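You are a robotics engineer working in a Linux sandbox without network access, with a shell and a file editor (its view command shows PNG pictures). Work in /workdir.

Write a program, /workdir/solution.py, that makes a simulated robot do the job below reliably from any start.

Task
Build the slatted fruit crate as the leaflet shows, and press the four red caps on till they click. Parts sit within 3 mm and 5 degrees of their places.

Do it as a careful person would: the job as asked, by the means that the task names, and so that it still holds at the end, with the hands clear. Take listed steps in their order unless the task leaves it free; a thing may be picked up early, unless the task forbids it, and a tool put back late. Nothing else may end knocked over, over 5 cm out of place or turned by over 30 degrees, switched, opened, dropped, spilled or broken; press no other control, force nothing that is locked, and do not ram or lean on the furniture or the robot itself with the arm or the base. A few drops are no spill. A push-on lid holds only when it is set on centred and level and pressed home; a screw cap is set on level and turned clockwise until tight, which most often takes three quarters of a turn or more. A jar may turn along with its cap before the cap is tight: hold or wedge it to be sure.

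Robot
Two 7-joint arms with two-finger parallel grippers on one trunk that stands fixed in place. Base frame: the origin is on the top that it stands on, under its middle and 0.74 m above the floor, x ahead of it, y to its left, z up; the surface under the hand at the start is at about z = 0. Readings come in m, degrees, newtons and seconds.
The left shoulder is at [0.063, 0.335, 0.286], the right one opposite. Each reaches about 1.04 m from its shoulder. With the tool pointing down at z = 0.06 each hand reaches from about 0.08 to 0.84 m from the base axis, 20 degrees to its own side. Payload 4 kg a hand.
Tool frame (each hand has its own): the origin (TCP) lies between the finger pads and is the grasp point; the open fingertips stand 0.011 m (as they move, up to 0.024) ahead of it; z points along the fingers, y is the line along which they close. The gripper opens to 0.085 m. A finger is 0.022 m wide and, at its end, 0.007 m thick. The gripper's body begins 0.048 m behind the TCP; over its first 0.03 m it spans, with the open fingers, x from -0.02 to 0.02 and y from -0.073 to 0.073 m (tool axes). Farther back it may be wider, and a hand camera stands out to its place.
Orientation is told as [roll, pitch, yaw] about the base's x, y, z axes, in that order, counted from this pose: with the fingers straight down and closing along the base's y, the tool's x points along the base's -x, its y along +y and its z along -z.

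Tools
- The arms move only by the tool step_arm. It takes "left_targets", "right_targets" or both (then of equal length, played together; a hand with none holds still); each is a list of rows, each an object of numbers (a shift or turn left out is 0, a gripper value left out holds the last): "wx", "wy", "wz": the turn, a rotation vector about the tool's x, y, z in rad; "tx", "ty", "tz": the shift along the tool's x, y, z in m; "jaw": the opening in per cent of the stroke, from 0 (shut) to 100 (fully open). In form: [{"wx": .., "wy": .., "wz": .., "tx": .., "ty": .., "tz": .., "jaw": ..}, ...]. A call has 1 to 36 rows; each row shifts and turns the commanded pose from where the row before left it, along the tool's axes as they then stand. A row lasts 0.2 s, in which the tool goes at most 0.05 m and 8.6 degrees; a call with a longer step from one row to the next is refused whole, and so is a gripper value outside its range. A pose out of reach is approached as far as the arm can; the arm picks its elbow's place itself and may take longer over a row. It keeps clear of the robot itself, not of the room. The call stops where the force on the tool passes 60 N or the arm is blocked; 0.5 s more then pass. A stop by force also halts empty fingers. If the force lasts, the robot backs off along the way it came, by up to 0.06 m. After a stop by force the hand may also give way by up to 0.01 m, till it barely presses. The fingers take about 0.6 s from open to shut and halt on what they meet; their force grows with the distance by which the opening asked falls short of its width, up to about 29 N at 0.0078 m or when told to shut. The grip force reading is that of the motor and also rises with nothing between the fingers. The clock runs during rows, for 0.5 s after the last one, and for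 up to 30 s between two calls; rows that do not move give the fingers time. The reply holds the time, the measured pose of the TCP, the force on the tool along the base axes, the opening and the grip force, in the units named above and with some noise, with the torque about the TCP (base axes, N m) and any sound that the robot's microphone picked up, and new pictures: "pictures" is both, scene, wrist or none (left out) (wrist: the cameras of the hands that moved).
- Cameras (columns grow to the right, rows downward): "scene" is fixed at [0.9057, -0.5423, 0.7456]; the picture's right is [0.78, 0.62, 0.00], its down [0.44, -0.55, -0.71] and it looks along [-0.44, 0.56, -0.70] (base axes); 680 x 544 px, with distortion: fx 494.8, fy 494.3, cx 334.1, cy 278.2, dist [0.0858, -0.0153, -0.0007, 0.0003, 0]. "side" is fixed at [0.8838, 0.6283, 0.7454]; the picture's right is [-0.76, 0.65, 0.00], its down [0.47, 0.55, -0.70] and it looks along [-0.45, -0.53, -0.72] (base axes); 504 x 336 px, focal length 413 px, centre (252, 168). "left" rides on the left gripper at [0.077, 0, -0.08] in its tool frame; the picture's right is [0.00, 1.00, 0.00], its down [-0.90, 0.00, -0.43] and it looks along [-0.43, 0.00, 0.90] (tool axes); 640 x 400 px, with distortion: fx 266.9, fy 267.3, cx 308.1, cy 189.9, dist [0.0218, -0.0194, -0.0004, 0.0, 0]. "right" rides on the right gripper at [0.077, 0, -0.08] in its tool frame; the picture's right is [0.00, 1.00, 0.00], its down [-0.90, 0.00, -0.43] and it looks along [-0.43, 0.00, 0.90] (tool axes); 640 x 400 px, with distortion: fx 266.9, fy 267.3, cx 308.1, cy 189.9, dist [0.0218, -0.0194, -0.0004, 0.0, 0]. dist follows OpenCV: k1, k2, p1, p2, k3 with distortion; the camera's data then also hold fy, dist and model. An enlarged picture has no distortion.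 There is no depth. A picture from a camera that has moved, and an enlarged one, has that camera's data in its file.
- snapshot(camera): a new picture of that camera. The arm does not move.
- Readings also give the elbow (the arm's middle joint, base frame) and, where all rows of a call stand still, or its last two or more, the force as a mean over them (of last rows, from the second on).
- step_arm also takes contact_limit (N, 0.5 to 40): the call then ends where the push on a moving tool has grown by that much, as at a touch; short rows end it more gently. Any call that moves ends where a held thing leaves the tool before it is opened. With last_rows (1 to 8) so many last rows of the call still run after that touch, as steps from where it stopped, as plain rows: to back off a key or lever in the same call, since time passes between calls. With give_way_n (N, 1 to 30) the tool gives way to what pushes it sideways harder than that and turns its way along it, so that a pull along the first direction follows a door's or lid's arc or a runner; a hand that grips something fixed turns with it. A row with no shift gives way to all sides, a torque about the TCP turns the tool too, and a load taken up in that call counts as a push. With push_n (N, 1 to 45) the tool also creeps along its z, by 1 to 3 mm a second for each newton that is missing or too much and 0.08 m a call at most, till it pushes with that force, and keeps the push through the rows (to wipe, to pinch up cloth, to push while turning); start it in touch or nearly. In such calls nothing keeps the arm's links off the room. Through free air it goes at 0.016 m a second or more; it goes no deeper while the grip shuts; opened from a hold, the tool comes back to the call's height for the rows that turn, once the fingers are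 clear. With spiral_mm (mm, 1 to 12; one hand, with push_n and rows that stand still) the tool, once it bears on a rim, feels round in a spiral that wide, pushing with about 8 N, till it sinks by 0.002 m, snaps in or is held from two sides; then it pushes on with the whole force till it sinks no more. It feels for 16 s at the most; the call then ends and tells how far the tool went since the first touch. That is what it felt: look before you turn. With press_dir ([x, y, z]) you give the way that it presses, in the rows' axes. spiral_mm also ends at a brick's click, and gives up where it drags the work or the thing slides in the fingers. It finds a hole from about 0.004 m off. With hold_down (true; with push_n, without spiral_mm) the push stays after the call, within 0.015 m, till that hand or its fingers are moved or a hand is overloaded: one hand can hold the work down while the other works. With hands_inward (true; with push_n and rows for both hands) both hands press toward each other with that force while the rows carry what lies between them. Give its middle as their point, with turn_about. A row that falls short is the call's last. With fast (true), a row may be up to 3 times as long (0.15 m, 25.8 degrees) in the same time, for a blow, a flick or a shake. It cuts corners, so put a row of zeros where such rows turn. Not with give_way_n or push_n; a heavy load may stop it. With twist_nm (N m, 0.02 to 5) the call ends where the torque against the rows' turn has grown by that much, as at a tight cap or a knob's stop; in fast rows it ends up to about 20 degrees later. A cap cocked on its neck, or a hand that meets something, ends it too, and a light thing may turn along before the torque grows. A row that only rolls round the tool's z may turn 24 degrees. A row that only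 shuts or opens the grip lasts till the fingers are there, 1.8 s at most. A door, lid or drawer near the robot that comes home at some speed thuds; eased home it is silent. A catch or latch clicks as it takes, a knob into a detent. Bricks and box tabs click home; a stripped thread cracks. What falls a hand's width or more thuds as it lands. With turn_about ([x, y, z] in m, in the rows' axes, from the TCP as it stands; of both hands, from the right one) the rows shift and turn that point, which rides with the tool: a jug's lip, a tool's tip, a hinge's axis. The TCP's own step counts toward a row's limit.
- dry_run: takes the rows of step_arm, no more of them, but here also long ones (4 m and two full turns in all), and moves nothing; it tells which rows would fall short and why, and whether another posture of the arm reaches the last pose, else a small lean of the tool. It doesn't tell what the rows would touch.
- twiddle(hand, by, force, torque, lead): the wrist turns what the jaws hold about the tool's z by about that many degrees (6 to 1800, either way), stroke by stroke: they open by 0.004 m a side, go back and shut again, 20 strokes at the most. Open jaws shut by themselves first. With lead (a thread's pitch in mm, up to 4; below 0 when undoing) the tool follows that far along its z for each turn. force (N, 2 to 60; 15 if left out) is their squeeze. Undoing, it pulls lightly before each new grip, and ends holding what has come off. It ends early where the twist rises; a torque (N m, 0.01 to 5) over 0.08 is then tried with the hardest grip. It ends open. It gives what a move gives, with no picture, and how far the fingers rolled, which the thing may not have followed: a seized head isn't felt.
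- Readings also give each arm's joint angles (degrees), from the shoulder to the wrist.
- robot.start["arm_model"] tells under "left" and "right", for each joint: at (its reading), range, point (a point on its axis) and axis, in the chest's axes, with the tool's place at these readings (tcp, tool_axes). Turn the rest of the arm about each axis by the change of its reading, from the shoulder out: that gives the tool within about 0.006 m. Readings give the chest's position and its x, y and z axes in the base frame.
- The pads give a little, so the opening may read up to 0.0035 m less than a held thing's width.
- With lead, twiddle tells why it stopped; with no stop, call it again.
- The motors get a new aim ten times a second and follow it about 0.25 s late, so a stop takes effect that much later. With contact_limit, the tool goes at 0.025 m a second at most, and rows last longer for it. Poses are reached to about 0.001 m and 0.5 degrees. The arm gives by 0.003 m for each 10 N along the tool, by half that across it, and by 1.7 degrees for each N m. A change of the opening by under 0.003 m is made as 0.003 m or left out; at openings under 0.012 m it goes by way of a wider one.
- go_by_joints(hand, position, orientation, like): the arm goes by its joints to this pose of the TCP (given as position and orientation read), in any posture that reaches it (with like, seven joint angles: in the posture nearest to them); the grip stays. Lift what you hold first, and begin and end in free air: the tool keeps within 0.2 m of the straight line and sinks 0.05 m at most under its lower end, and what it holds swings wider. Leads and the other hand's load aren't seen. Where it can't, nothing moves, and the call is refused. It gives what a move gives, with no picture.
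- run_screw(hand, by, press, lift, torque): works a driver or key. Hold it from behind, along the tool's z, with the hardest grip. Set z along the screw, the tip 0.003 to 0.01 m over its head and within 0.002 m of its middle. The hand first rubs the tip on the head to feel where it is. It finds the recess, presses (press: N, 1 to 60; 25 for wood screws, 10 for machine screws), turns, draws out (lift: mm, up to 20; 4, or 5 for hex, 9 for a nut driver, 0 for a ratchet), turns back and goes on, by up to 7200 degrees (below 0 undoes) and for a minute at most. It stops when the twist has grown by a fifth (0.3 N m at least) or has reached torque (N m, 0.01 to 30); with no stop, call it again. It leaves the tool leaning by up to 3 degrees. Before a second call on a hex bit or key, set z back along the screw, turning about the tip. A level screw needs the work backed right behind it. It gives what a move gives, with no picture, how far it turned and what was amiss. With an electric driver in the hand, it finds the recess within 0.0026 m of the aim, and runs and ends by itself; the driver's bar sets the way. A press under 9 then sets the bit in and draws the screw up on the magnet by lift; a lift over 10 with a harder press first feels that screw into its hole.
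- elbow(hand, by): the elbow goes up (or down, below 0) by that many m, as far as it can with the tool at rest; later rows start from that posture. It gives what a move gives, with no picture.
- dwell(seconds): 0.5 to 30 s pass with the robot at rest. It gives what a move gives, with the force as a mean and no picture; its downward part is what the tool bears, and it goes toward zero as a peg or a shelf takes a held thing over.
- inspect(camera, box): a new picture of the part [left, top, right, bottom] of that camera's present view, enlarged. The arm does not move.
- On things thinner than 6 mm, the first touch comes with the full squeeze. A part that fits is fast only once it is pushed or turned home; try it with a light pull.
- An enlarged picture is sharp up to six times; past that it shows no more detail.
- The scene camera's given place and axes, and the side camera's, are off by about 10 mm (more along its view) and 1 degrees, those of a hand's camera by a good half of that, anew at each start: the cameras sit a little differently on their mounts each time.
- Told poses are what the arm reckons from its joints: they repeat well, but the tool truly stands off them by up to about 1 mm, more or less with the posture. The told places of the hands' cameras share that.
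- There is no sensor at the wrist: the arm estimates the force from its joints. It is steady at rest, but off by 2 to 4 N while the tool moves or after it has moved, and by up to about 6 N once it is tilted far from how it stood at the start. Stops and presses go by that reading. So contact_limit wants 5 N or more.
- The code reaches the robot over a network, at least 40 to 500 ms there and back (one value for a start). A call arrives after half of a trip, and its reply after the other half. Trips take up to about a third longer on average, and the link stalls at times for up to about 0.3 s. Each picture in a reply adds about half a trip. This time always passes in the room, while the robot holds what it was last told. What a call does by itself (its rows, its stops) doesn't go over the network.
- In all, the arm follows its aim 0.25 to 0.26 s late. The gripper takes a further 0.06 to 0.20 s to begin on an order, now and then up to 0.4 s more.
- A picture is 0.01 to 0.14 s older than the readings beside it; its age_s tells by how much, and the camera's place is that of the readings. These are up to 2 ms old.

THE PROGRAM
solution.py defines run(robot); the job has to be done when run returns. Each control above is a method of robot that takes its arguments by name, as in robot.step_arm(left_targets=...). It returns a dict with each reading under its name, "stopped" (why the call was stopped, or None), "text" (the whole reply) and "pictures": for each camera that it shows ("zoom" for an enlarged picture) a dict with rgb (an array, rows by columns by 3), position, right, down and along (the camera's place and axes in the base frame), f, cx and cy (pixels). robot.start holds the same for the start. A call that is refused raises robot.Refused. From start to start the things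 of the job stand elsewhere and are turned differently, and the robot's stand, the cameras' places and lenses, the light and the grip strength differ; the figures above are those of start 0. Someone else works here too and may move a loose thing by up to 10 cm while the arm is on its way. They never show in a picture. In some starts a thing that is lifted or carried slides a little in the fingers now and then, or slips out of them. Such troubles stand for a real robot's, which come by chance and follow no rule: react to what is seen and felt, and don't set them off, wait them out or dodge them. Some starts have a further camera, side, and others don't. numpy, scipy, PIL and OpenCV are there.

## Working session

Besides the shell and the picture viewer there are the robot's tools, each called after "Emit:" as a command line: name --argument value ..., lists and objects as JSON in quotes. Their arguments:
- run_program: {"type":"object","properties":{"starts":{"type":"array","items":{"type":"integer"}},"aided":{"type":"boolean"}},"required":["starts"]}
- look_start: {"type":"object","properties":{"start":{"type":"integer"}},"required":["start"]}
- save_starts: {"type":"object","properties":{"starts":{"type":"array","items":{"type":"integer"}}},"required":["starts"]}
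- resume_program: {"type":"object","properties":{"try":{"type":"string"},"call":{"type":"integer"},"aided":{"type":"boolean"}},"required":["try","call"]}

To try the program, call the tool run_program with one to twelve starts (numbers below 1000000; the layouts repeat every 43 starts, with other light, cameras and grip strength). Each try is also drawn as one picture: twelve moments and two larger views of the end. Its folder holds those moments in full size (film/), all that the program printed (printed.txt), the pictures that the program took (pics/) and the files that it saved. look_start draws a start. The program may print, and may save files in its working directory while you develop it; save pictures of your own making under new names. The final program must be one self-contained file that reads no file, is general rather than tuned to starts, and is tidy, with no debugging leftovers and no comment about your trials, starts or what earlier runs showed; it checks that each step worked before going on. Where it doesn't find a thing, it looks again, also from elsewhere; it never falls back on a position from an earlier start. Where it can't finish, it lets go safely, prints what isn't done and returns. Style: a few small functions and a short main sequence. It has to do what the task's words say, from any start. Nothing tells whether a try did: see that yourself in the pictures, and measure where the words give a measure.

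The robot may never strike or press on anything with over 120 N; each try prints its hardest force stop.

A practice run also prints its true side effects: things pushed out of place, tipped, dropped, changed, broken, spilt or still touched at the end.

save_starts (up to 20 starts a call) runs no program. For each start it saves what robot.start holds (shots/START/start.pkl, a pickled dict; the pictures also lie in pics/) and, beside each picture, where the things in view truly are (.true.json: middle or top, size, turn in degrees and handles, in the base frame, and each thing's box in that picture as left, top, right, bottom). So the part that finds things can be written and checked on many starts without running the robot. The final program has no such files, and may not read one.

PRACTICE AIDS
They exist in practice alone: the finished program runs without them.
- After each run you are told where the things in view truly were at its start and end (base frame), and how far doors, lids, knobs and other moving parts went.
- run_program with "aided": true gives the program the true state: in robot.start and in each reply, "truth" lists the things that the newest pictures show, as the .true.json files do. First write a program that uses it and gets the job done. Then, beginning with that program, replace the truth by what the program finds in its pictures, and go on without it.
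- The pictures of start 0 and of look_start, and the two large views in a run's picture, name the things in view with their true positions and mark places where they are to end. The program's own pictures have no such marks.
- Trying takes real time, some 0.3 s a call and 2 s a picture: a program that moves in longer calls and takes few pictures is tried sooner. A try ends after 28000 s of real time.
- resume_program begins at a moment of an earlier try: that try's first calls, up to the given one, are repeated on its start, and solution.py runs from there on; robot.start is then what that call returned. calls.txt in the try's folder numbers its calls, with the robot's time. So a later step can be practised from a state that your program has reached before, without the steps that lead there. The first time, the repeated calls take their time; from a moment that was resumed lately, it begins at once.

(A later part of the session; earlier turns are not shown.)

Emit:
run_program --starts '[0,1,3,4,5,6,7,8,9,10,11,12]'

```text
start 0: the program ran to its end; ended at 740 s after 320 calls; force stops 0; side effects: crate frame on the floor; crate floor0 on the floor; crate floor1 on the floor; crate post1 on the floor; crate floor2 on the floor; crate post2 on the floor; picture: runs/018_start0/film.png
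truly, at the start (base frame, m): crate bottom frame middle [0.461, 0.019, 0.01], turned 100.0 degrees; floor slat middle [0.573, -0.356, 0.02], turned 90.0 degrees; corner post middle [0.631, 0.211, 0.021], turned -5.0 degrees; long side slat middle [0.46, -0.275, 0.028], turned 90.0 degrees; green end slat middle [0.46, 0.28, 0.028], turned 90.0 degrees; floor slat middle [0.573, -0.302, 0.02], turned 90.0 degrees; corner post middle [0.505, 0.288, 0.06], turned -84.0 degrees; long side slat middle [0.425, -0.275, 0.028], turned 90.0 degrees; green end slat middle [0.425, 0.28, 0.028], turned 90.0 degrees; floor slat middle [0.573, -0.248, 0.02], turned 90.0 degrees; corner post middle [0.599, 0.409, 0.052], turned -133.0 degrees; long side slat middle [0.39, -0.275, 0.028], turned 90.0 degrees; green end slat middle [0.39, 0.28, 0.028], turned 90.0 degrees; floor slat middle [0.573, -0.194, 0.02], turned 90.0 degrees; corner post middle [0.546, 0.391, 0.052], turned -179.0 degrees; long side slat middle [0.355, -0.275, 0.028], turned 90.0 degrees
truly, at the end (base frame, m):

start 1: the program ran to its end; ended at 1908 s after 833 calls; force stops 0; side effects: none; picture: runs/018_start1/film.png
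truly, at the start (base frame, m): crate bottom frame middle [0.443, 0.01, 0.01], turned 91.0 degrees; floor slat middle [0.562, -0.353, 0.02], turned 90.0 degrees; corner post middle [0.494, 0.127, 0.033], turned -155.0 degrees; long side slat middle [0.449, -0.272, 0.028], turned 90.0 degrees; green end slat middle [0.46, 0.28, 0.028], turned 90.0 degrees; floor slat middle [0.562, -0.299, 0.02], turned 90.0 degrees; corner post middle [0.499, 0.394, 0.052], turned 19.0 degrees; long side slat middle [0.414, -0.273, 0.028], turned 90.0 degrees; green end slat middle [0.425, 0.28, 0.028], turned 90.0 degrees; floor slat middle [0.562, -0.245, 0.02], turned 90.0 degrees; corner post middle [0.535, 0.306, 0.062], turned 90.0 degrees; long side slat middle [0.379, -0.273, 0.028], turned 90.0 degrees; green end slat middle [0.39, 0.28, 0.028], turned 90.0 degrees; floor slat middle [0.561, -0.191, 0.02], turned 90.0 degrees; corner post middle [0.563, 0.395, 0.052], turned 85.0 degrees; long side slat middle [0.344, -0.273, 0.028], turned 90.0 degrees
truly, at the end (base frame, m): crate bottom frame middle [0.444, 0.01, 0.01], turned 91.0 degrees; floor slat middle [0.443, 0.085, 0.016], turned 91.0 degrees; corner post middle [0.533, -0.103, 0.058], turned -179.0 degrees; long side slat middle [0.532, 0.012, 0.08], turned 91.0 degrees; green end slat middle [0.446, -0.104, 0.08], turned -179.0 degrees; floor slat middle [0.444, 0.035, 0.016], turned 91.0 degrees; corner post middle [0.359, -0.105, 0.058], turned 1.0 degrees; long side slat middle [0.358, 0.009, 0.08], turned 91.0 degrees; green end slat middle [0.444, 0.125, 0.08], turned -179.0 degrees; floor slat middle [0.444, -0.015, 0.016], turned 91.0 degrees; corner post middle [0.53, 0.126, 0.058], turned 91.0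 degrees; long side slat middle [0.358, 0.009, 0.04], turned 91.0 degrees; green end slat middle [0.447, -0.104, 0.04], turned -179.0 degrees; floor slat middle [0.445, -0.065, 0.016], turned 91.0 degrees; corner post middle [0.356, 0.124, 0.058], turned 91.0 degrees; long side slat middle [0.532, 0.012, 0.04], turned 91.0 degrees

start 3: the program ran to its end; ended at 1792 s after 798 calls; force stops 0; side effects: none; picture: runs/018_start3/film.png
truly, at the start (base frame, m): crate bottom frame middle [0.495, -0.084, 0.01], turned -85.0 degrees; floor slat middle [0.568, -0.447, 0.02], turned 88.0 degrees; corner post middle [0.6, 0.106, 0.06], turned -76.0 degrees; long side slat middle [0.458, -0.362, 0.028], turned 88.0 degrees; green end slat middle [0.459, 0.18, 0.028], turned 90.0 degrees; floor slat middle [0.57, -0.393, 0.02], turned 88.0 degrees; corner post middle [0.623, 0.318, 0.052], turned -179.0 degrees; long side slat middle [0.423, -0.361, 0.028], turned 88.0 degrees; green end slat middle [0.425, 0.18, 0.028], turned 90.0 degrees; floor slat middle [0.572, -0.339, 0.02], turned 88.0 degrees; corner post middle [0.476, 0.216, 0.053], turned 123.0 degrees; long side slat middle [0.388, -0.36, 0.028], turned 88.0 degrees; green end slat middle [0.39, 0.18, 0.028], turned 90.0 degrees; floor slat middle [0.574, -0.286, 0.02], turned 88.0 degrees; corner post middle [0.579, 0.308, 0.052], turned -88.0 degrees; long side slat middle [0.353, -0.359, 0.028], turned 88.0 degrees
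truly, at the end (base frame, m): crate bottom frame middle [0.495, -0.083, 0.01], turned -85.0 degrees; floor slat middle [0.489, -0.009, 0.016], turned 95.0 degrees; corner post middle [0.419, -0.205, 0.058], turned -85.0 degrees; long side slat middle [0.583, -0.076, 0.08], turned 95.0 degrees; green end slat middle [0.506, -0.197, 0.08], turned 5.0 degrees; floor slat middle [0.502, -0.158, 0.016], turned 95.0 degrees; corner post middle [0.572, 0.039, 0.058], turned -175.0 degrees; long side slat middle [0.409, -0.091, 0.08], turned 95.0 degrees; green end slat middle [0.485, 0.032, 0.08], turned -175.0 degrees; floor slat middle [0.498, -0.108, 0.016], turned 95.0 degrees; corner post middle [0.592, -0.19, 0.058], turned 95.0 degrees; long side slat middle [0.583, -0.076, 0.04], turned 95.0 degrees; green end slat middle [0.505, -0.197, 0.04], turned 5.0 degrees; floor slat middle [0.493, -0.059, 0.016], turned 95.0 degrees; corner post middle [0.399, 0.024, 0.058], turned -85.0 degrees; long side slat middle [0.409, -0.09, 0.04], turned 95.0 degrees

start 4: the program ran to its end; ended at 1866 s after 807 calls; force stops 0; side effects: none; picture: runs/018_start4/film.png
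truly, at the start (base frame, m): crate bottom frame middle [0.502, -0.139, 0.01], turned 92.0 degrees; floor slat middle [0.615, -0.506, 0.02], turned 88.0 degrees; corner post middle [0.576, 0.043, 0.062], turned 88.0 degrees; long side slat middle [0.505, -0.421, 0.028], turned 88.0 degrees; green end slat middle [0.503, 0.123, 0.028], turned 88.0 degrees; floor slat middle [0.617, -0.452, 0.02], turned 88.0 degrees; corner post middle [0.645, 0.258, 0.052], turned -9.0 degrees; long side slat middle [0.471, -0.419, 0.028], turned 88.0 degrees; green end slat middle [0.468, 0.124, 0.028], turned 88.0 degrees; floor slat middle [0.619, -0.398, 0.02], turned 88.0 degrees; corner post middle [0.54, 0.14, 0.06], turned 143.0 degrees; long side slat middle [0.436, -0.418, 0.028], turned 88.0 degrees; green end slat middle [0.433, 0.125, 0.028], turned 88.0 degrees; floor slat middle [0.622, -0.344, 0.02], turned 88.0 degrees; corner post middle [0.581, 0.199, 0.062], turned 88.0 degrees; long side slat middle [0.401, -0.417, 0.028], turned 88.0 degrees
truly, at the end (base frame, m): crate bottom frame middle [0.502, -0.139, 0.01], turned 92.0 degrees; floor slat middle [0.504, -0.214, 0.016], turned 92.0 degrees; corner post middle [0.593, -0.251, 0.058], turned 92.0 degrees; long side slat middle [0.415, -0.141, 0.08], turned -88.0 degrees; green end slat middle [0.499, -0.024, 0.08], turned 2.0 degrees; floor slat middle [0.503, -0.164, 0.016], turned 91.0 degrees; corner post middle [0.412, -0.026, 0.058], turned 2.0 degrees; long side slat middle [0.59, -0.136, 0.08], turned -88.0 degrees; green end slat middle [0.506, -0.254, 0.08], turned 2.0 degrees; floor slat middle [0.501, -0.113, 0.016], turned 92.0 degrees; corner post middle [0.419, -0.256, 0.058], turned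 91.0 degrees; long side slat middle [0.59, -0.137, 0.04], turned -88.0 degrees; green end slat middle [0.499, -0.024, 0.04], turned 2.0 degrees; floor slat middle [0.5, -0.064, 0.016], turned 92.0 degrees; corner post middle [0.586, -0.021, 0.058], turned 92.0 degrees; long side slat middle [0.416, -0.141, 0.04], turned -88.0 degrees

start 5: the program ran to its end; ended at 1834 s after 799 calls; force stops 0; side effects: none; picture: runs/018_start5/film.png
truly, at the start (base frame, m): crate bottom frame middle [0.555, 0.006, 0.01], turned 19.0 degrees; floor slat middle [0.623, -0.356, 0.02], turned 90.0 degrees; corner post middle [0.552, 0.197, 0.06], turned 95.0 degrees; long side slat middle [0.51, -0.275, 0.028], turned 90.0 degrees; green end slat middle [0.51, 0.28, 0.028], turned 90.0 degrees; floor slat middle [0.623, -0.302, 0.02], turned 90.0 degrees; corner post middle [0.585, 0.254, 0.062], turned 90.0 degrees; long side slat middle [0.475, -0.275, 0.028], turned 90.0 degrees; green end slat middle [0.475, 0.28, 0.028], turned 90.0 degrees; floor slat middle [0.623, -0.248, 0.02], turned 90.0 degrees; corner post middle [0.535, 0.394, 0.052], turned 180.0 degrees; long side slat middle [0.44, -0.275, 0.028], turned 90.0 degrees; green end slat middle [0.44, 0.28, 0.028], turned 90.0 degrees; floor slat middle [0.623, -0.194, 0.02], turned 90.0 degrees; corner post middle [0.585, 0.358, 0.062], turned 90.0 degrees; long side slat middle [0.405, -0.275, 0.028], turned 90.0 degrees
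truly, at the end (base frame, m): crate bottom frame middle [0.555, 0.006, 0.01], turned 19.0 degrees; floor slat middle [0.484, -0.017, 0.016], turned 19.0 degrees; corner post middle [0.692, -0.039, 0.058], turned 109.0 degrees; long side slat middle [0.584, -0.076, 0.08], turned 19.0 degrees; green end slat middle [0.664, 0.044, 0.08], turned 109.0 degrees; floor slat middle [0.531, -0.002, 0.016], turned 19.0 degrees; corner post middle [0.418, 0.051, 0.058], turned 109.0 degrees; long side slat middle [0.527, 0.088, 0.08], turned 19.0 degrees; green end slat middle [0.447, -0.031, 0.08], turned 109.0 degrees; floor slat middle [0.578, 0.015, 0.016], turned 19.0 degrees; corner post middle [0.636, 0.126, 0.058], turned -162.0 degrees; long side slat middle [0.527, 0.09, 0.04], turned 19.0 degrees; green end slat middle [0.664, 0.043, 0.04], turned 109.0 degrees; floor slat middle [0.626, 0.03, 0.016], turned 19.0 degrees; corner post middle [0.474, -0.113, 0.058], turned 108.0 degrees; long side slat middle [0.584, -0.075, 0.04], turned 19.0 degrees

start 6: the program ran to its end; ended at 1970 s after 800 calls; force stops 0; side effects: none; picture: runs/018_start6/film.png
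truly, at the start (base frame, m): crate bottom frame middle [0.47, -0.069, 0.01], turned 89.0 degrees; floor slat middle [0.607, -0.451, 0.02], turned 87.0 degrees; corner post middle [0.609, 0.07, 0.052], turned 11.0 degrees; long side slat middle [0.499, -0.364, 0.028], turned 87.0 degrees; green end slat middle [0.509, 0.18, 0.028], turned 90.0 degrees; floor slat middle [0.61, -0.397, 0.02], turned 87.0 degrees; corner post middle [0.544, 0.195, 0.06], turned 4.0 degrees; long side slat middle [0.464, -0.362, 0.028], turned 87.0 degrees; green end slat middle [0.475, 0.18, 0.028], turned 90.0 degrees; floor slat middle [0.613, -0.343, 0.02], turned 87.0 degrees; corner post middle [0.523, 0.157, 0.05], turned 0.0 degrees; long side slat middle [0.429, -0.359, 0.028], turned 87.0 degrees; green end slat middle [0.44, 0.18, 0.028], turned 90.0 degrees; floor slat middle [0.616, -0.289, 0.02], turned 87.0 degrees; corner post middle [0.617, 0.228, 0.06], turned 8.0 degrees; long side slat middle [0.394, -0.357, 0.028], turned 87.0 degrees
truly, at the end (base frame, m): crate bottom frame middle [0.47, -0.069, 0.01], turned 89.0 degrees; floor slat middle [0.471, 0.006, 0.016], turned 89.0 degrees; corner post middle [0.556, -0.185, 0.058], turned -1.0 degrees; long side slat middle [0.384, -0.069, 0.08], turned 89.0 degrees; green end slat middle [0.472, 0.046, 0.08], turned 179.0 degrees; floor slat middle [0.471, -0.044, 0.016], turned 89.0 degrees; corner post middle [0.382, -0.183, 0.058], turned -2.0 degrees; long side slat middle [0.558, -0.07, 0.08], turned 89.0 degrees; green end slat middle [0.469, -0.185, 0.08], turned -1.0 degrees; floor slat middle [0.47, -0.094, 0.016], turned 89.0 degrees; corner post middle [0.385, 0.047, 0.058], turned -1.0 degrees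; long side slat middle [0.384, -0.068, 0.04], turned 89.0 degrees; green end slat middle [0.472, 0.045, 0.04], turned 179.0 degrees; floor slat middle [0.47, -0.143, 0.016], turned 89.0 degrees; corner post middle [0.559, 0.045, 0.058], turned -1.0 degrees; long side slat middle [0.558, -0.071, 0.04], turned 89.0 degrees

start 7: the program ran to its end; ended at 2011 s after 817 calls; force stops 0; side effects: none; picture: runs/018_start7/film.png
truly, at the start (base frame, m): crate bottom frame middle [0.446, -0.097, 0.01], turned 94.0 degrees; floor slat middle [0.573, -0.456, 0.02], turned 90.0 degrees; corner post middle [0.648, 0.26, 0.06], turned 83.0 degrees; long side slat middle [0.46, -0.375, 0.028], turned 90.0 degrees; green end slat middle [0.46, 0.18, 0.028], turned 90.0 degrees; floor slat middle [0.573, -0.402, 0.02], turned 90.0 degrees; corner post middle [0.535, 0.154, 0.062], turned 90.0 degrees; long side slat middle [0.425, -0.375, 0.028], turned 90.0 degrees; green end slat middle [0.425, 0.18, 0.028], turned 90.0 degrees; floor slat middle [0.573, -0.348, 0.02], turned 90.0 degrees; corner post middle [0.497, 0.162, 0.06], turned 0.0 degrees; long side slat middle [0.39, -0.375, 0.028], turned 90.0 degrees; green end slat middle [0.39, 0.18, 0.028], turned 90.0 degrees; floor slat middle [0.573, -0.294, 0.02], turned 90.0 degrees; corner post middle [0.504, 0.259, 0.06], turned 176.0 degrees; long side slat middle [0.355, -0.375, 0.028], turned 90.0 degrees
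truly, at the end (base frame, m): crate bottom frame middle [0.447, -0.099, 0.01], turned 94.0 degrees; floor slat middle [0.449, -0.124, 0.016], turned 94.0 degrees; corner post middle [0.542, -0.208, 0.058], turned 4.0 degrees; long side slat middle [0.36, -0.106, 0.08], turned -86.0 degrees; green end slat middle [0.455, -0.214, 0.08], turned 4.0 degrees; floor slat middle [0.451, -0.173, 0.016], turned 94.0 degrees; corner post middle [0.352, 0.009, 0.058], turned 94.0 degrees; long side slat middle [0.534, -0.094, 0.04], turned -86.0 degrees; green end slat middle [0.439, 0.015, 0.08], turned -176.0 degrees; floor slat middle [0.445, -0.075, 0.016], turned 94.0 degrees; corner post middle [0.526, 0.021, 0.058], turned 4.0 degrees; long side slat middle [0.534, -0.094, 0.08], turned -86.0 degrees; green end slat middle [0.455, -0.214, 0.04], turned 4.0 degrees; floor slat middle [0.441, -0.025, 0.016], turned 94.0 degrees; corner post middle [0.368, -0.22, 0.058], turned -177.0 degrees; long side slat middle [0.36, -0.105, 0.04], turned -86.0 degrees

start 8: the program ran to its end; ended at 2094 s after 847 calls; force stops 0; side effects: none; picture: runs/018_start8/film.png
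truly, at the start (base frame, m): crate bottom frame middle [0.498, -0.046, 0.01], turned 88.0 degrees; floor slat middle [0.623, -0.406, 0.02], turned 90.0 degrees; corner post middle [0.543, 0.103, 0.013], turned 85.0 degrees; long side slat middle [0.51, -0.325, 0.028], turned 90.0 degrees; green end slat middle [0.509, 0.23, 0.028], turned 90.0 degrees; floor slat middle [0.623, -0.352, 0.02], turned 90.0 degrees; corner post middle [0.585, 0.204, 0.062], turned 90.0 degrees; long side slat middle [0.475, -0.325, 0.028], turned 90.0 degrees; green end slat middle [0.475, 0.23, 0.028], turned 90.0 degrees; floor slat middle [0.623, -0.298, 0.02], turned 90.0 degrees; corner post middle [0.523, 0.271, 0.05], turned 180.0 degrees; long side slat middle [0.44, -0.325, 0.028], turned 90.0 degrees; green end slat middle [0.44, 0.23, 0.028], turned 90.0 degrees; floor slat middle [0.623, -0.244, 0.02], turned 90.0 degrees; corner post middle [0.585, 0.308, 0.062], turned 90.0 degrees; long side slat middle [0.405, -0.325, 0.028], turned 90.0 degrees
truly, at the end (base frame, m): crate bottom frame middle [0.499, -0.046, 0.01], turned 88.0 degrees; floor slat middle [0.496, -0.121, 0.016], turned 88.0 degrees; corner post middle [0.582, -0.164, 0.058], turned -2.0 degrees; long side slat middle [0.586, -0.049, 0.08], turned 88.0 degrees; green end slat middle [0.495, -0.16, 0.08], turned 178.0 degrees; floor slat middle [0.498, -0.071, 0.016], turned 88.0 degrees; corner post middle [0.59, 0.066, 0.058], turned 88.0 degrees; long side slat middle [0.412, -0.042, 0.08], turned 88.0 degrees; green end slat middle [0.503, 0.07, 0.08], turned 178.0 degrees; floor slat middle [0.5, -0.021, 0.016], turned 88.0 degrees; corner post middle [0.408, -0.157, 0.058], turned -92.0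 degrees; long side slat middle [0.586, -0.048, 0.04], turned 88.0 degrees; green end slat middle [0.495, -0.16, 0.04], turned 178.0 degrees; floor slat middle [0.502, 0.029, 0.016], turned 88.0 degrees; corner post middle [0.416, 0.072, 0.058], turned 88.0 degrees; long side slat middle [0.412, -0.042, 0.04], turned 88.0 degrees

start 9: the program ran to its end; ended at 1860 s after 811 calls; force stops 0; side effects: none; picture: runs/018_start9/film.png
truly, at the start (base frame, m): crate bottom frame middle [0.464, 0.072, 0.01], turned 86.0 degrees; floor slat middle [0.623, -0.299, 0.02], turned 92.0 degrees; corner post middle [0.585, 0.252, 0.062], turned 90.0 degrees; long side slat middle [0.508, -0.222, 0.028], turned 92.0 degrees; green end slat middle [0.51, 0.33, 0.028], turned 90.0 degrees; floor slat middle [0.621, -0.245, 0.02], turned 92.0 degrees; corner post middle [0.585, 0.304, 0.062], turned 90.0 degrees; long side slat middle [0.473, -0.223, 0.028], turned 92.0 degrees; green end slat middle [0.475, 0.33, 0.028], turned 90.0 degrees; floor slat middle [0.62, -0.191, 0.02], turned 92.0 degrees; corner post middle [0.545, 0.362, 0.06], turned -168.0 degrees; long side slat middle [0.438, -0.224, 0.028], turned 92.0 degrees; green end slat middle [0.44, 0.33, 0.028], turned 90.0 degrees; floor slat middle [0.618, -0.137, 0.02], turned 92.0 degrees; corner post middle [0.373, 0.405, 0.052], turned 169.0 degrees; long side slat middle [0.403, -0.225, 0.028], turned 92.0 degrees
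truly, at the end (base frame, m): crate bottom frame middle [0.464, 0.072, 0.01], turned 86.0 degrees; floor slat middle [0.469, 0.147, 0.016], turned 86.0 degrees; corner post middle [0.37, -0.037, 0.058], turned 86.0 degrees; long side slat middle [0.552, 0.066, 0.08], turned 86.0 degrees; green end slat middle [0.456, -0.043, 0.08], turned 176.0 degrees; floor slat middle [0.466, 0.096, 0.016], turned 86.0 degrees; corner post middle [0.544, -0.048, 0.058], turned 86.0 degrees; long side slat middle [0.377, 0.078, 0.08], turned 86.0 degrees; green end slat middle [0.472, 0.186, 0.08], turned 176.0 degrees; floor slat middle [0.462, 0.047, 0.016], turned 86.0 degrees; corner post middle [0.385, 0.192, 0.058], turned 176.0 degrees; long side slat middle [0.552, 0.066, 0.04], turned 86.0 degrees; green end slat middle [0.472, 0.185, 0.04], turned 176.0 degrees; floor slat middle [0.459, -0.003, 0.016], turned 86.0 degrees; corner post middle [0.559, 0.18, 0.058], turned 176.0 degrees; long side slat middle [0.377, 0.077, 0.04], turned 86.0 degrees

start 10: the program ran to its end; ended at 2300 s after 893 calls; force stops 0; side effects: none; picture: runs/018_start10/film.png
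truly, at the start (base frame, m): crate bottom frame middle [0.516, -0.079, 0.01], turned 86.0 degrees; floor slat middle [0.623, -0.456, 0.02], turned 90.0 degrees; corner post middle [0.585, 0.102, 0.062], turned 90.0 degrees; long side slat middle [0.51, -0.375, 0.028], turned 90.0 degrees; green end slat middle [0.51, 0.18, 0.028], turned 90.0 degrees; floor slat middle [0.623, -0.402, 0.02], turned 90.0 degrees; corner post middle [0.675, 0.308, 0.052], turned 79.0 degrees; long side slat middle [0.475, -0.375, 0.028], turned 90.0 degrees; green end slat middle [0.475, 0.18, 0.028], turned 90.0 degrees; floor slat middle [0.623, -0.348, 0.02], turned 90.0 degrees; corner post middle [0.544, 0.204, 0.06], turned 53.0 degrees; long side slat middle [0.44, -0.375, 0.028], turned 90.0 degrees; green end slat middle [0.44, 0.18, 0.028], turned 90.0 degrees; floor slat middle [0.623, -0.294, 0.02], turned 90.0 degrees; corner post middle [0.592, 0.298, 0.052], turned -178.0 degrees; long side slat middle [0.405, -0.375, 0.028], turned 90.0 degrees
truly, at the end (base frame, m): crate bottom frame middle [0.516, -0.08, 0.01], turned 87.0 degrees; floor slat middle [0.52, -0.005, 0.016], turned 87.0 degrees; corner post middle [0.596, -0.199, 0.058], turned 87.0 degrees; long side slat middle [0.603, -0.085, 0.08], turned -93.0 degrees; green end slat middle [0.52, 0.035, 0.08], turned 176.0 degrees; floor slat middle [0.518, -0.055, 0.016], turned 87.0 degrees; corner post middle [0.434, 0.041, 0.058], turned 87.0 degrees; long side slat middle [0.428, -0.075, 0.08], turned -92.0 degrees; green end slat middle [0.509, -0.195, 0.08], turned -3.0 degrees; floor slat middle [0.515, -0.104, 0.016], turned 87.0 degrees; corner post middle [0.609, 0.03, 0.058], turned 87.0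 degrees; long side slat middle [0.603, -0.085, 0.04], turned -93.0 degrees; green end slat middle [0.522, 0.035, 0.04], turned 177.0 degrees; floor slat middle [0.511, -0.155, 0.016], turned 87.0 degrees; corner post middle [0.422, -0.19, 0.058], turned 176.0 degrees; long side slat middle [0.428, -0.075, 0.04], turned -93.0 degrees

start 11: the program ran to its end; ended at 2333 s after 945 calls; force stops 0; side effects: none; picture: runs/018_start11/film.png
truly, at the start (base frame, m): crate bottom frame middle [0.5, -0.04, 0.01], turned 90.0 degrees; floor slat middle [0.615, -0.397, 0.02], turned 89.0 degrees; corner post middle [0.585, 0.152, 0.062], turned 90.0 degrees; long side slat middle [0.503, -0.314, 0.028], turned 89.0 degrees; green end slat middle [0.51, 0.23, 0.028], turned 90.0 degrees; floor slat middle [0.616, -0.343, 0.02], turned 89.0 degrees; corner post middle [0.585, 0.204, 0.062], turned 90.0 degrees; long side slat middle [0.468, -0.314, 0.028], turned 89.0 degrees; green end slat middle [0.475, 0.23, 0.028], turned 90.0 degrees; floor slat middle [0.616, -0.289, 0.02], turned 89.0 degrees; corner post middle [0.545, 0.261, 0.06], turned 118.0 degrees; long side slat middle [0.433, -0.313, 0.028], turned 89.0 degrees; green end slat middle [0.44, 0.23, 0.028], turned 90.0 degrees; floor slat middle [0.617, -0.235, 0.02], turned 89.0 degrees; corner post middle [0.675, 0.368, 0.052], turned -127.0 degrees; long side slat middle [0.398, -0.313, 0.028], turned 89.0 degrees
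truly, at the end (base frame, m): crate bottom frame middle [0.5, -0.04, 0.01], turned 90.0 degrees; floor slat middle [0.501, 0.035, 0.016], turned 90.0 degrees; corner post middle [0.587, -0.155, 0.058], turned 89.0 degrees; long side slat middle [0.414, -0.04, 0.08], turned 90.0 degrees; green end slat middle [0.5, -0.154, 0.08], turned 180.0 degrees; floor slat middle [0.501, -0.015, 0.016], turned 90.0 degrees; corner post middle [0.413, -0.154, 0.058], turned 90.0 degrees; long side slat middle [0.587, -0.041, 0.04], turned 90.0 degrees; green end slat middle [0.501, 0.075, 0.08], turned 180.0 degrees; floor slat middle [0.501, -0.065, 0.016], turned 90.0 degrees; corner post middle [0.414, 0.075, 0.058], turned 91.0 degrees; long side slat middle [0.414, -0.039, 0.04], turned 90.0 degrees; green end slat middle [0.5, -0.154, 0.04], turned 180.0 degrees; floor slat middle [0.5, -0.115, 0.016], turned 90.0 degrees; corner post middle [0.588, 0.074, 0.058], turned -90.0 degrees; long side slat middle [0.587, -0.041, 0.08], turned 90.0 degrees

start 12: the program ran to its end; ended at 1750 s after 798 calls; force stops 0; side effects: none; picture: runs/018_start12/film.png
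truly, at the start (base frame, m): crate bottom frame middle [0.541, 0.029, 0.01], turned -172.0 degrees; floor slat middle [0.623, -0.306, 0.02], turned 90.0 degrees; corner post middle [0.526, 0.263, 0.05], turned 84.0 degrees; long side slat middle [0.51, -0.225, 0.028], turned 90.0 degrees; green end slat middle [0.509, 0.33, 0.028], turned 90.0 degrees; floor slat middle [0.623, -0.252, 0.02], turned 90.0 degrees; corner post middle [0.523, 0.442, 0.052], turned 15.0 degrees; long side slat middle [0.475, -0.225, 0.028], turned 90.0 degrees; green end slat middle [0.475, 0.33, 0.028], turned 90.0 degrees; floor slat middle [0.623, -0.198, 0.02], turned 90.0 degrees; corner post middle [0.676, 0.302, 0.021], turned -37.0 degrees; long side slat middle [0.44, -0.225, 0.028], turned 90.0 degrees; green end slat middle [0.44, 0.33, 0.028], turned 90.0 degrees; floor slat middle [0.623, -0.144, 0.02], turned 90.0 degrees; corner post middle [0.37, 0.371, 0.052], turned 73.0 degrees; long side slat middle [0.405, -0.225, 0.028], turned 90.0 degrees
truly, at the end (base frame, m): crate bottom frame middle [0.541, 0.029, 0.01], turned -172.0 degrees; floor slat middle [0.467, 0.019, 0.016], turned -172.0 degrees; corner post middle [0.416, 0.099, 0.058], turned 99.0 degrees; long side slat middle [0.53, 0.116, 0.08], turned 8.0 degrees; green end slat middle [0.656, 0.046, 0.08], turned 98.0 degrees; floor slat middle [0.517, 0.026, 0.016], turned -172.0 degrees; corner post middle [0.44, -0.072, 0.058], turned 8.0 degrees; long side slat middle [0.553, -0.056, 0.08], turned 8.0 degrees; green end slat middle [0.428, 0.013, 0.08], turned 98.0 degrees; floor slat middle [0.566, 0.033, 0.016], turned -172.0 degrees; corner post middle [0.643, 0.132, 0.058], turned 98.0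 degrees; long side slat middle [0.53, 0.116, 0.04], turned 8.0 degrees; green end slat middle [0.656, 0.046, 0.04], turned 98.0 degrees; floor slat middle [0.616, 0.041, 0.016], turned -172.0 degrees; corner post middle [0.668, -0.04, 0.058], turned -173.0 degrees; long side slat middle [0.553, -0.056, 0.04], turned 8.0 degrees
```

```bash
cd /workdir; N=12 ./E 018
```

```text
== 018_start0
[260] reply heard: thud, thud, thud, thud
[268] SETBACK a floor slat is not in its seat
x4 [282] SETBACK the right camera does not find the frame
[320] UNDONE [0, 1, 2, 3, 4, 5, 6, 7, 8, 9, 10, 11, 12, 13, 14, 15, 16, 17, 18, 19]
[320] end 1565 real s; cpu 117
== 018_start1
[30] MAKE ROOM post [494.13 127.07 33.47] 17.1 40
[37] set_down post [608.56 48.48 13.41] 23.86
[42] SETBACK there is no way to get a floor slat to its seat
[833] DONE []
[833] end 3920 real s; cpu 269
== 018_start3
[798] DONE []
[798] end 3733 real s; cpu 212
== 018_start4
[765] RETRY
[807] DONE []
[807] end 3979 real s; cpu 205
== 018_start5
[799] DONE []
[799] end 3625 real s; cpu 210
== 018_start6
[800] DONE []
[800] end 3999 real s; cpu 226
== 018_start7
x3 [281] RETRY
[817] DONE []
[817] end 4211 real s; cpu 231
== 018_start8
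[314] RETRY
[767] SETBACK a green slat is not in its seat
[847] DONE []
[847] end 4222 real s; cpu 248
== 018_start9
[811] DONE []
[811] end 3745 real s; cpu 202
== 018_start10
[743] MAKE ROOM cap [678.79 55.01 6.5 ] 32.19 42
[750] set_down cap [529.36 365.98 7.95] 47.21
[755] SETBACK there is no way to get a cap to its seat
[786] SETBACK the left arm did not get through: out of reach
[786] caught the left arm did not get through: out of reach
[821] SETBACK the left arm did not get through: out of reach
[821] caught the left arm did not get through: out of reach
[856] SETBACK the left arm did not get through: out of reach
[856] caught the left arm did not get through: out of reach
[891] SETBACK the left arm did not get through: out of reach
[891] caught the left arm did not get through: out of reach
[893] UNDONE [19]
== 018_start11
[606] SETBACK the cap is no longer where it was
[664] SETBACK a cap is nowhere to be seen
[848] MAKE ROOM cap [664.49 110.8 6.25] 24.85 47
[855] set_down cap [590.67 423.6 8.32] 50
[860] SETBACK there is no way to get a cap to its seat
[945] DONE []
[945] end 4505 real s; cpu 366
== 018_start12
[798] DONE []
[798] end 3577 real s; cpu 217
```

```bash
cd /workdir; wc -l src/*.py; cat src/80_work.py src/90_job.py
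```

```text
   78 src/10_geometry.py
  114 src/20_shapes.py
   49 src/25_models.py
  182 src/30_vision.py
  138 src/40_search.py
  128 src/50_robot.py
  118 src/60_plan.py
  165 src/70_bench.py
  147 src/80_work.py
  111 src/90_job.py
 1230 total
# ---------------------------------------------------------------- handling parts

SLIDES = [pose(), pose(16 * UP), *(pose((x, 0, z), (0, swivel, 0)) for x, z, swivel in 8 * np.r_[np.eye(3), -np.eye(3)])]
AIMS = 0.6 * np.array([(0, 0), (0, 0), (1, 0), (-1, 0), (0, 1), (0, -1), (1, 1), (-1, -1), (1, -1), (-1, 1)])


def measure_load(hand, views, others=()):
    """Fits the part in the hand, which can slide and swivel between the pads, but hardly across them."""
    part, pads = hand.load, hand.pose @ pose(12 * UP)

    def fitter():
        adjust([part], views, [Freedom([part], (5, 0.5, 5), (0.4, 5, 0.2), pads)], others, reach=6)
        return agreement(part, views, others)

    return best_fit(part, [pads @ slide @ inv(pads) @ part.pose for slide in SLIDES], fitter)


def grasp(bench, part, hold):
    hand = hold.hand
    hand.jaw(hold.opening)
    hand.travel(part.pose @ hold.grip.pose @ pose(-45 * UP))
    view = hand.camera.look(part.corners)
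    adjust([part], [view], [Freedom([part], (2, 2, 0.1), 0.01, view.pose)], bench.things)
    log("grasp", part.shape.name, part.at, agreement(part, [view], bench.things))
    show("grasp", [view], [part], bench.things)
    if agreement(part, [view], bench.things, spread=1) < 0.35:
        raise Setback(f"the {part.shape.name} is no longer where it was")
    tool = part.pose @ hold.grip.pose
    if not hand.move(tool, step=3, contact_limit=8):
        hand.move(hand.pose @ pose(-1.5 * UP))
    if norm(hand.pose[:3, 3] - tool[:3, 3]) > 5:
        raise Setback(f"the fingers are blocked on their way to the {part.shape.name}")
    hand.jaw(0)
    if hand.width < hold.grip.width - 3:
        hand.jaw(hold.opening)
        raise Setback(f"the fingers missed the {part.shape.name}")
    hand.load, hand.hold, part.pose = part, hold, hand.pose @ inv(hold.grip.pose)


def pick_up(bench, part, hold):
    bench.park(but=hold.hand)
    grasp(bench, part, hold)
    if not hold.hand.move(raised(hold.hand.pose, 30), step=4, contact_limit=10):
        release(hold.hand)
        raise Setback(f"the {part.shape.name} is caught on something")


def release(hand):
    hand.load = None
    hand.jaw(hand.hold.opening)
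    hand.move(hand.pose @ pose(-45 * UP), step=8)


def pass_over(bench, plan):
    giver, taker = plan.first.hand, plan.last.hand
    giver.travel(plan.meeting[0])
    taker.jaw(plan.last.grip.width + 14)
    taker.travel(plan.meeting[1] @ pose(-80 * UP))
    views = [hand.camera.look(plan.part.corners) for hand in (giver, taker)]
    measure_load(giver, views)
    show("pass", views, [plan.part])
    grip = plan.last.grip._replace(pose=plan.first.grip.pose @ inv(plan.meeting[0]) @ plan.meeting[1])
    grasp(bench, plan.part, plan.last._replace(grip=grip, opening=grip.width + 14))
    release(giver)


def lower(hand, by, step, **options):
    """Lowers the hand, and tells how much of the way is left."""
    aim = raised(hand.pose, -by)
    hand.move(aim, step=step, **options)
    log("lower", by, twist(inv(aim) @ hand.pose)[:3], hand.force)
    return hand.pose[2, 3] - aim[2, 3]


def set_down(bench, hand):
    """Puts the part in the hand down on a free spot of the table."""
    part, (low, high) = hand.load, bench.extent
    foot, body = pose((*part.at[:2], part.points[:, 2].min())), Thing(gripper(hand.hold.opening), hand.pose)
    spots = grid(np.arange(low[0] + 110, high[0] - 20, 35), np.arange(low[1] - 90, high[1] + 100, 35), [0])

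    def room(shift):
        moved = [Thing(thing.shape, shift @ thing.pose) for thing in (part, body)]
        to_edge = np.minimum(moved[0].corners - low + (0, 170, 0), high + (30, 170, 0) - moved[0].corners)[:, :2].min()
        return min(to_edge, *(clearance(a, b, 50) for a in moved for b in bench.things if b is not part))

    shift = min((pose(spot, yaw * UP) @ inv(foot) for spot in spots for yaw in (0, 90, -90)),
                key=lambda shift: hand.strain(shift @ hand.pose, 70) - room(shift))
    log("set_down", part.shape.name, (shift @ part.pose)[:3, 3], room(shift))
    bench.park(but=hand)
    hand.travel(raised(shift @ hand.pose, 30))
    lower(hand, 31, 1.5, contact_limit=5)
    release(hand)


def sight(bench, hand, seat):
    """Measures the part in the hand against the crate, from the hand's camera and from the scene camera."""
    part, goal = hand.load, bench.goal(seat)
    points = np.r_[part.corners, apply(raised(goal.pose, seat.depth), grid(*(seat.shape.bounds.T + (-20, 20))))]
    views = [hand.camera.look(points), bench.scene.look(points)]
    posts = [Freedom([post], (0.2, 0.2, 0.05), 0.2) for post in bench.crate if post.shape is POST]
    adjust(bench.crate, views, [flat_freedom(bench.crate, 1, 0.5), Freedom(views[1:], (2, 2, 0.5), 0.01), *posts], bench.things, 3)
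    score = measure_load(hand, views, bench.things)
    log("sight", part.shape.name, "slip", twist(inv(hand.pose) @ part.pose @ hand.hold.grip.pose), np.array([agreement(t, [v], bench.things) for t in (part, bench.frame) for v in views]))
    show("sight", views, [part, *bench.crate], bench.things)
    if max(agreement(thing, views, bench.things) for thing in bench.crate) < SURE:
        find_crate(bench, look_around(bench, hand, bench.frame.at, height=230))
        return False
    return score > 0.4


def line_up(hand, place):
    """The arm lands a little differently each time: lands again till the load is well over its place."""
    for tries in range(1, 20):
        off = hand.load.corners - apply(place, hand.load.shape.corners)
        off = off[hand.load.corners[:, 2] < hand.load.at[2], :2]
        log("line_up", round(norm(off, axis=1).max(), 2), twist(inv(place) @ hand.load.pose))
        if norm(off, axis=1).max() < 0.25 + 0.02 * tries:
            break
        askew = np.ptp(off, axis=0).max() > 0.3 + 0.02 * tries
        tool = pose((*-0.6 * off.mean(0), 0)) @ hand.pose
        tool[:3, :3] = turned(z=0.6 * askew * twist(place @ inv(hand.load.pose))[5])[:3, :3] @ tool[:3, :3]
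        hand.move(raised(tool, 4) @ pose((2, 2, 0), askew * UP), tool)


def insert(bench, hand, seat, turn):
    """Sets the part in the hand into its seat; turn is the way round that it is to sit."""
    def place(height, aim=(0, 0)):
        return pose((*aim, height)) @ bench.goal(seat).pose @ turn

    for aim in AIMS:
        hand.travel(hand.carrying(place(seat.depth + 25)))
        if not sight(bench, hand, seat):
            continue
        hand.move(hand.carrying(place(seat.depth + 25)), hand.carrying(place(seat.depth + 3)), step=4, contact_limit=10)
        if not sight(bench, hand, seat):
            continue
        body = Thing(gripper(hand.hold.grip.width + 2), hand.carrying(place(seat.drop)))
        if min(clearance(body, thing) for thing in bench.crate) < 0:
            raise Setback(f"the {seat.shape.name} has slid too far in the fingers")
        line_up(hand, place(seat.depth + 3, aim))
        if lower(hand, 7, 1, contact_limit=6) < 1.5:
            if seat.drop or lower(hand, hand.load.at[2] - place(-1)[2, 3], 2, contact_limit=10) < 5:
                return
        log("RETRY")
    raise Setback(f"the {seat.shape.name} does not go into its seat")


# ---------------------------------------------------------------- the job

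def examine(bench, hand, part):
    """Measures a loose part from close by."""
    views = look_around(bench, hand, part.at, apply(part.pose, grid(*(part.shape.bounds.T + (-15, 15)))))
    score = recognise(part, views, bench.things)
    show("close", views, [part], bench.things)
    if score < SURE:
        raise Setback(f"the {part.shape.name} is no longer where it was")


def put_aside(bench, parts):
    """Moves the first of the parts that can be pinched to a free spot."""
    for part in parts:
        hold = cheapest(best_hold(hand, grip, part, bench.obstacles) for grip in pinches(part) for hand in bench.hands)
        if hold and not lying_over(part, bench.loose):
            log("MAKE ROOM", part.shape.name, part.at, hold.cost, hold.opening)
            pick_up(bench, part, hold._replace(grip=hold.grip._replace(width=6)))
            set_down(bench, hold.hand)
            return


def choose_plan(bench, goal):
    """Finds a way to bring a part to the goal; where there is none, it makes room instead."""
    in_the_way = lying_over(goal, bench.loose, 3 if holds(bench.hands, goal, bench.obstacles) else 40)
    parts = [part for part in in_the_way or bench.loose if part.shape is goal.shape]
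    rough = {part: best_plan(bench.hands, part, goal, bench.obstacles) for part in parts}
    for part in sorted(parts, key=lambda part: rough[part].cost if rough[part] else np.inf):
        examine(bench, rough[part].first.hand if rough[part] else bench.hand_for(part.at), part)
        plan = best_plan(bench.hands, part, goal, bench.obstacles)
        if plan and len(in_the_way) < 2 and not lying_over(part, bench.loose):
            return plan
    neighbours = [thing for part in in_the_way + parts for thing in bench.loose if clearance(thing, part, 20) < 20]
    put_aside(bench, dict.fromkeys(in_the_way + parts + neighbours))
    raise Setback(f"there is no way to get a {goal.shape.name} to its seat")


def fit_part(bench, number):
    seat = SEATS[number]
    goal = Thing(seat.shape, raised(bench.goal(seat).pose, seat.drop))
    plan = choose_plan(bench, goal)
    log("plan", number, plan.cost, [(h.hand.name, h.opening, *stance(t.pose @ h.grip.pose)) for h, t in ((plan.first, plan.part), (plan.last, goal))])
    pick_up(bench, plan.part, plan.first)
    if plan.meeting:
        pass_over(bench, plan)
    hand = plan.last.hand
    hand.clicked = False
    bench.park(but=hand)
    insert(bench, hand, seat, plan.last.grip.pose @ inv(hand.hold.grip.pose))
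    hand.hold = plan.last
    release(hand)
    bench.loose.remove(plan.part)
    bench.fitted[number], bench.clicked[number] = bench.goal(seat), hand.clicked
    look_over_crate(bench, hand)


def press_cap(bench, number):
    """Presses a cap with the shut fingers, harder and harder till it clicks."""
    cap = bench.fitted[number]
    hold = cheapest(best_hold(hand, grip, cap, bench.obstacles) for hand in bench.hands for grip in PRESSES)
    if not hold:
        raise Setback("a cap is out of reach")
    hand = hold.hand
    hand.clicked = False
    bench.park(but=hand)
    hand.jaw(0)
    hand.travel(raised(cap.pose @ hold.grip.pose, 10))
    if lower(hand, 16, 1, contact_limit=6) > 3:
        for _ in range(20):
            if not hand.clicked and hand.force[2] < 50:
                lower(hand, 3, 1)
    bench.clicked[number] = hand.clicked
    hand.move(raised(hand.pose, 60), step=8)
    look_over_crate(bench, hand)
    if not hand.clicked:
        raise Setback("a cap does not click")


def look_over_crate(bench, hand):
    views = look_around(bench, hand, bench.frame.at, np.vstack([thing.corners for thing in bench.crate]), height=230)
    before = bench.crate
    check_crate(bench, views)
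    show("check", views, before, bench.things)
    for part in set(before) - set(bench.crate):
        raise Setback(f"a {part.shape.name} is not in its seat")


def build(bench):
    """Empties the hands, finds everything, and takes the steps that are left in the leaflet's order."""
    for hand in bench.hands:
        if hand.load:
            set_down(bench, hand)
    survey(bench)
    for _ in range(2 * len(SEATS)):
        for number in bench.undone()[:1]:
            (press_cap if number in bench.fitted else fit_part)(bench, number)


def run(robot):
    bench, setbacks = Bench(robot), Counter()
    while bench.undone() and max(setbacks.values(), default=0) < PATIENCE:
        try:
            build(bench)
        except (Setback, robot.Refused) as setback:
            log("caught", setback)
        setbacks[len(bench.undone())] += 1
    bench.park()
    log("DONE" if not bench.undone() else "UNDONE", bench.undone())


PATIENCE = 5
```

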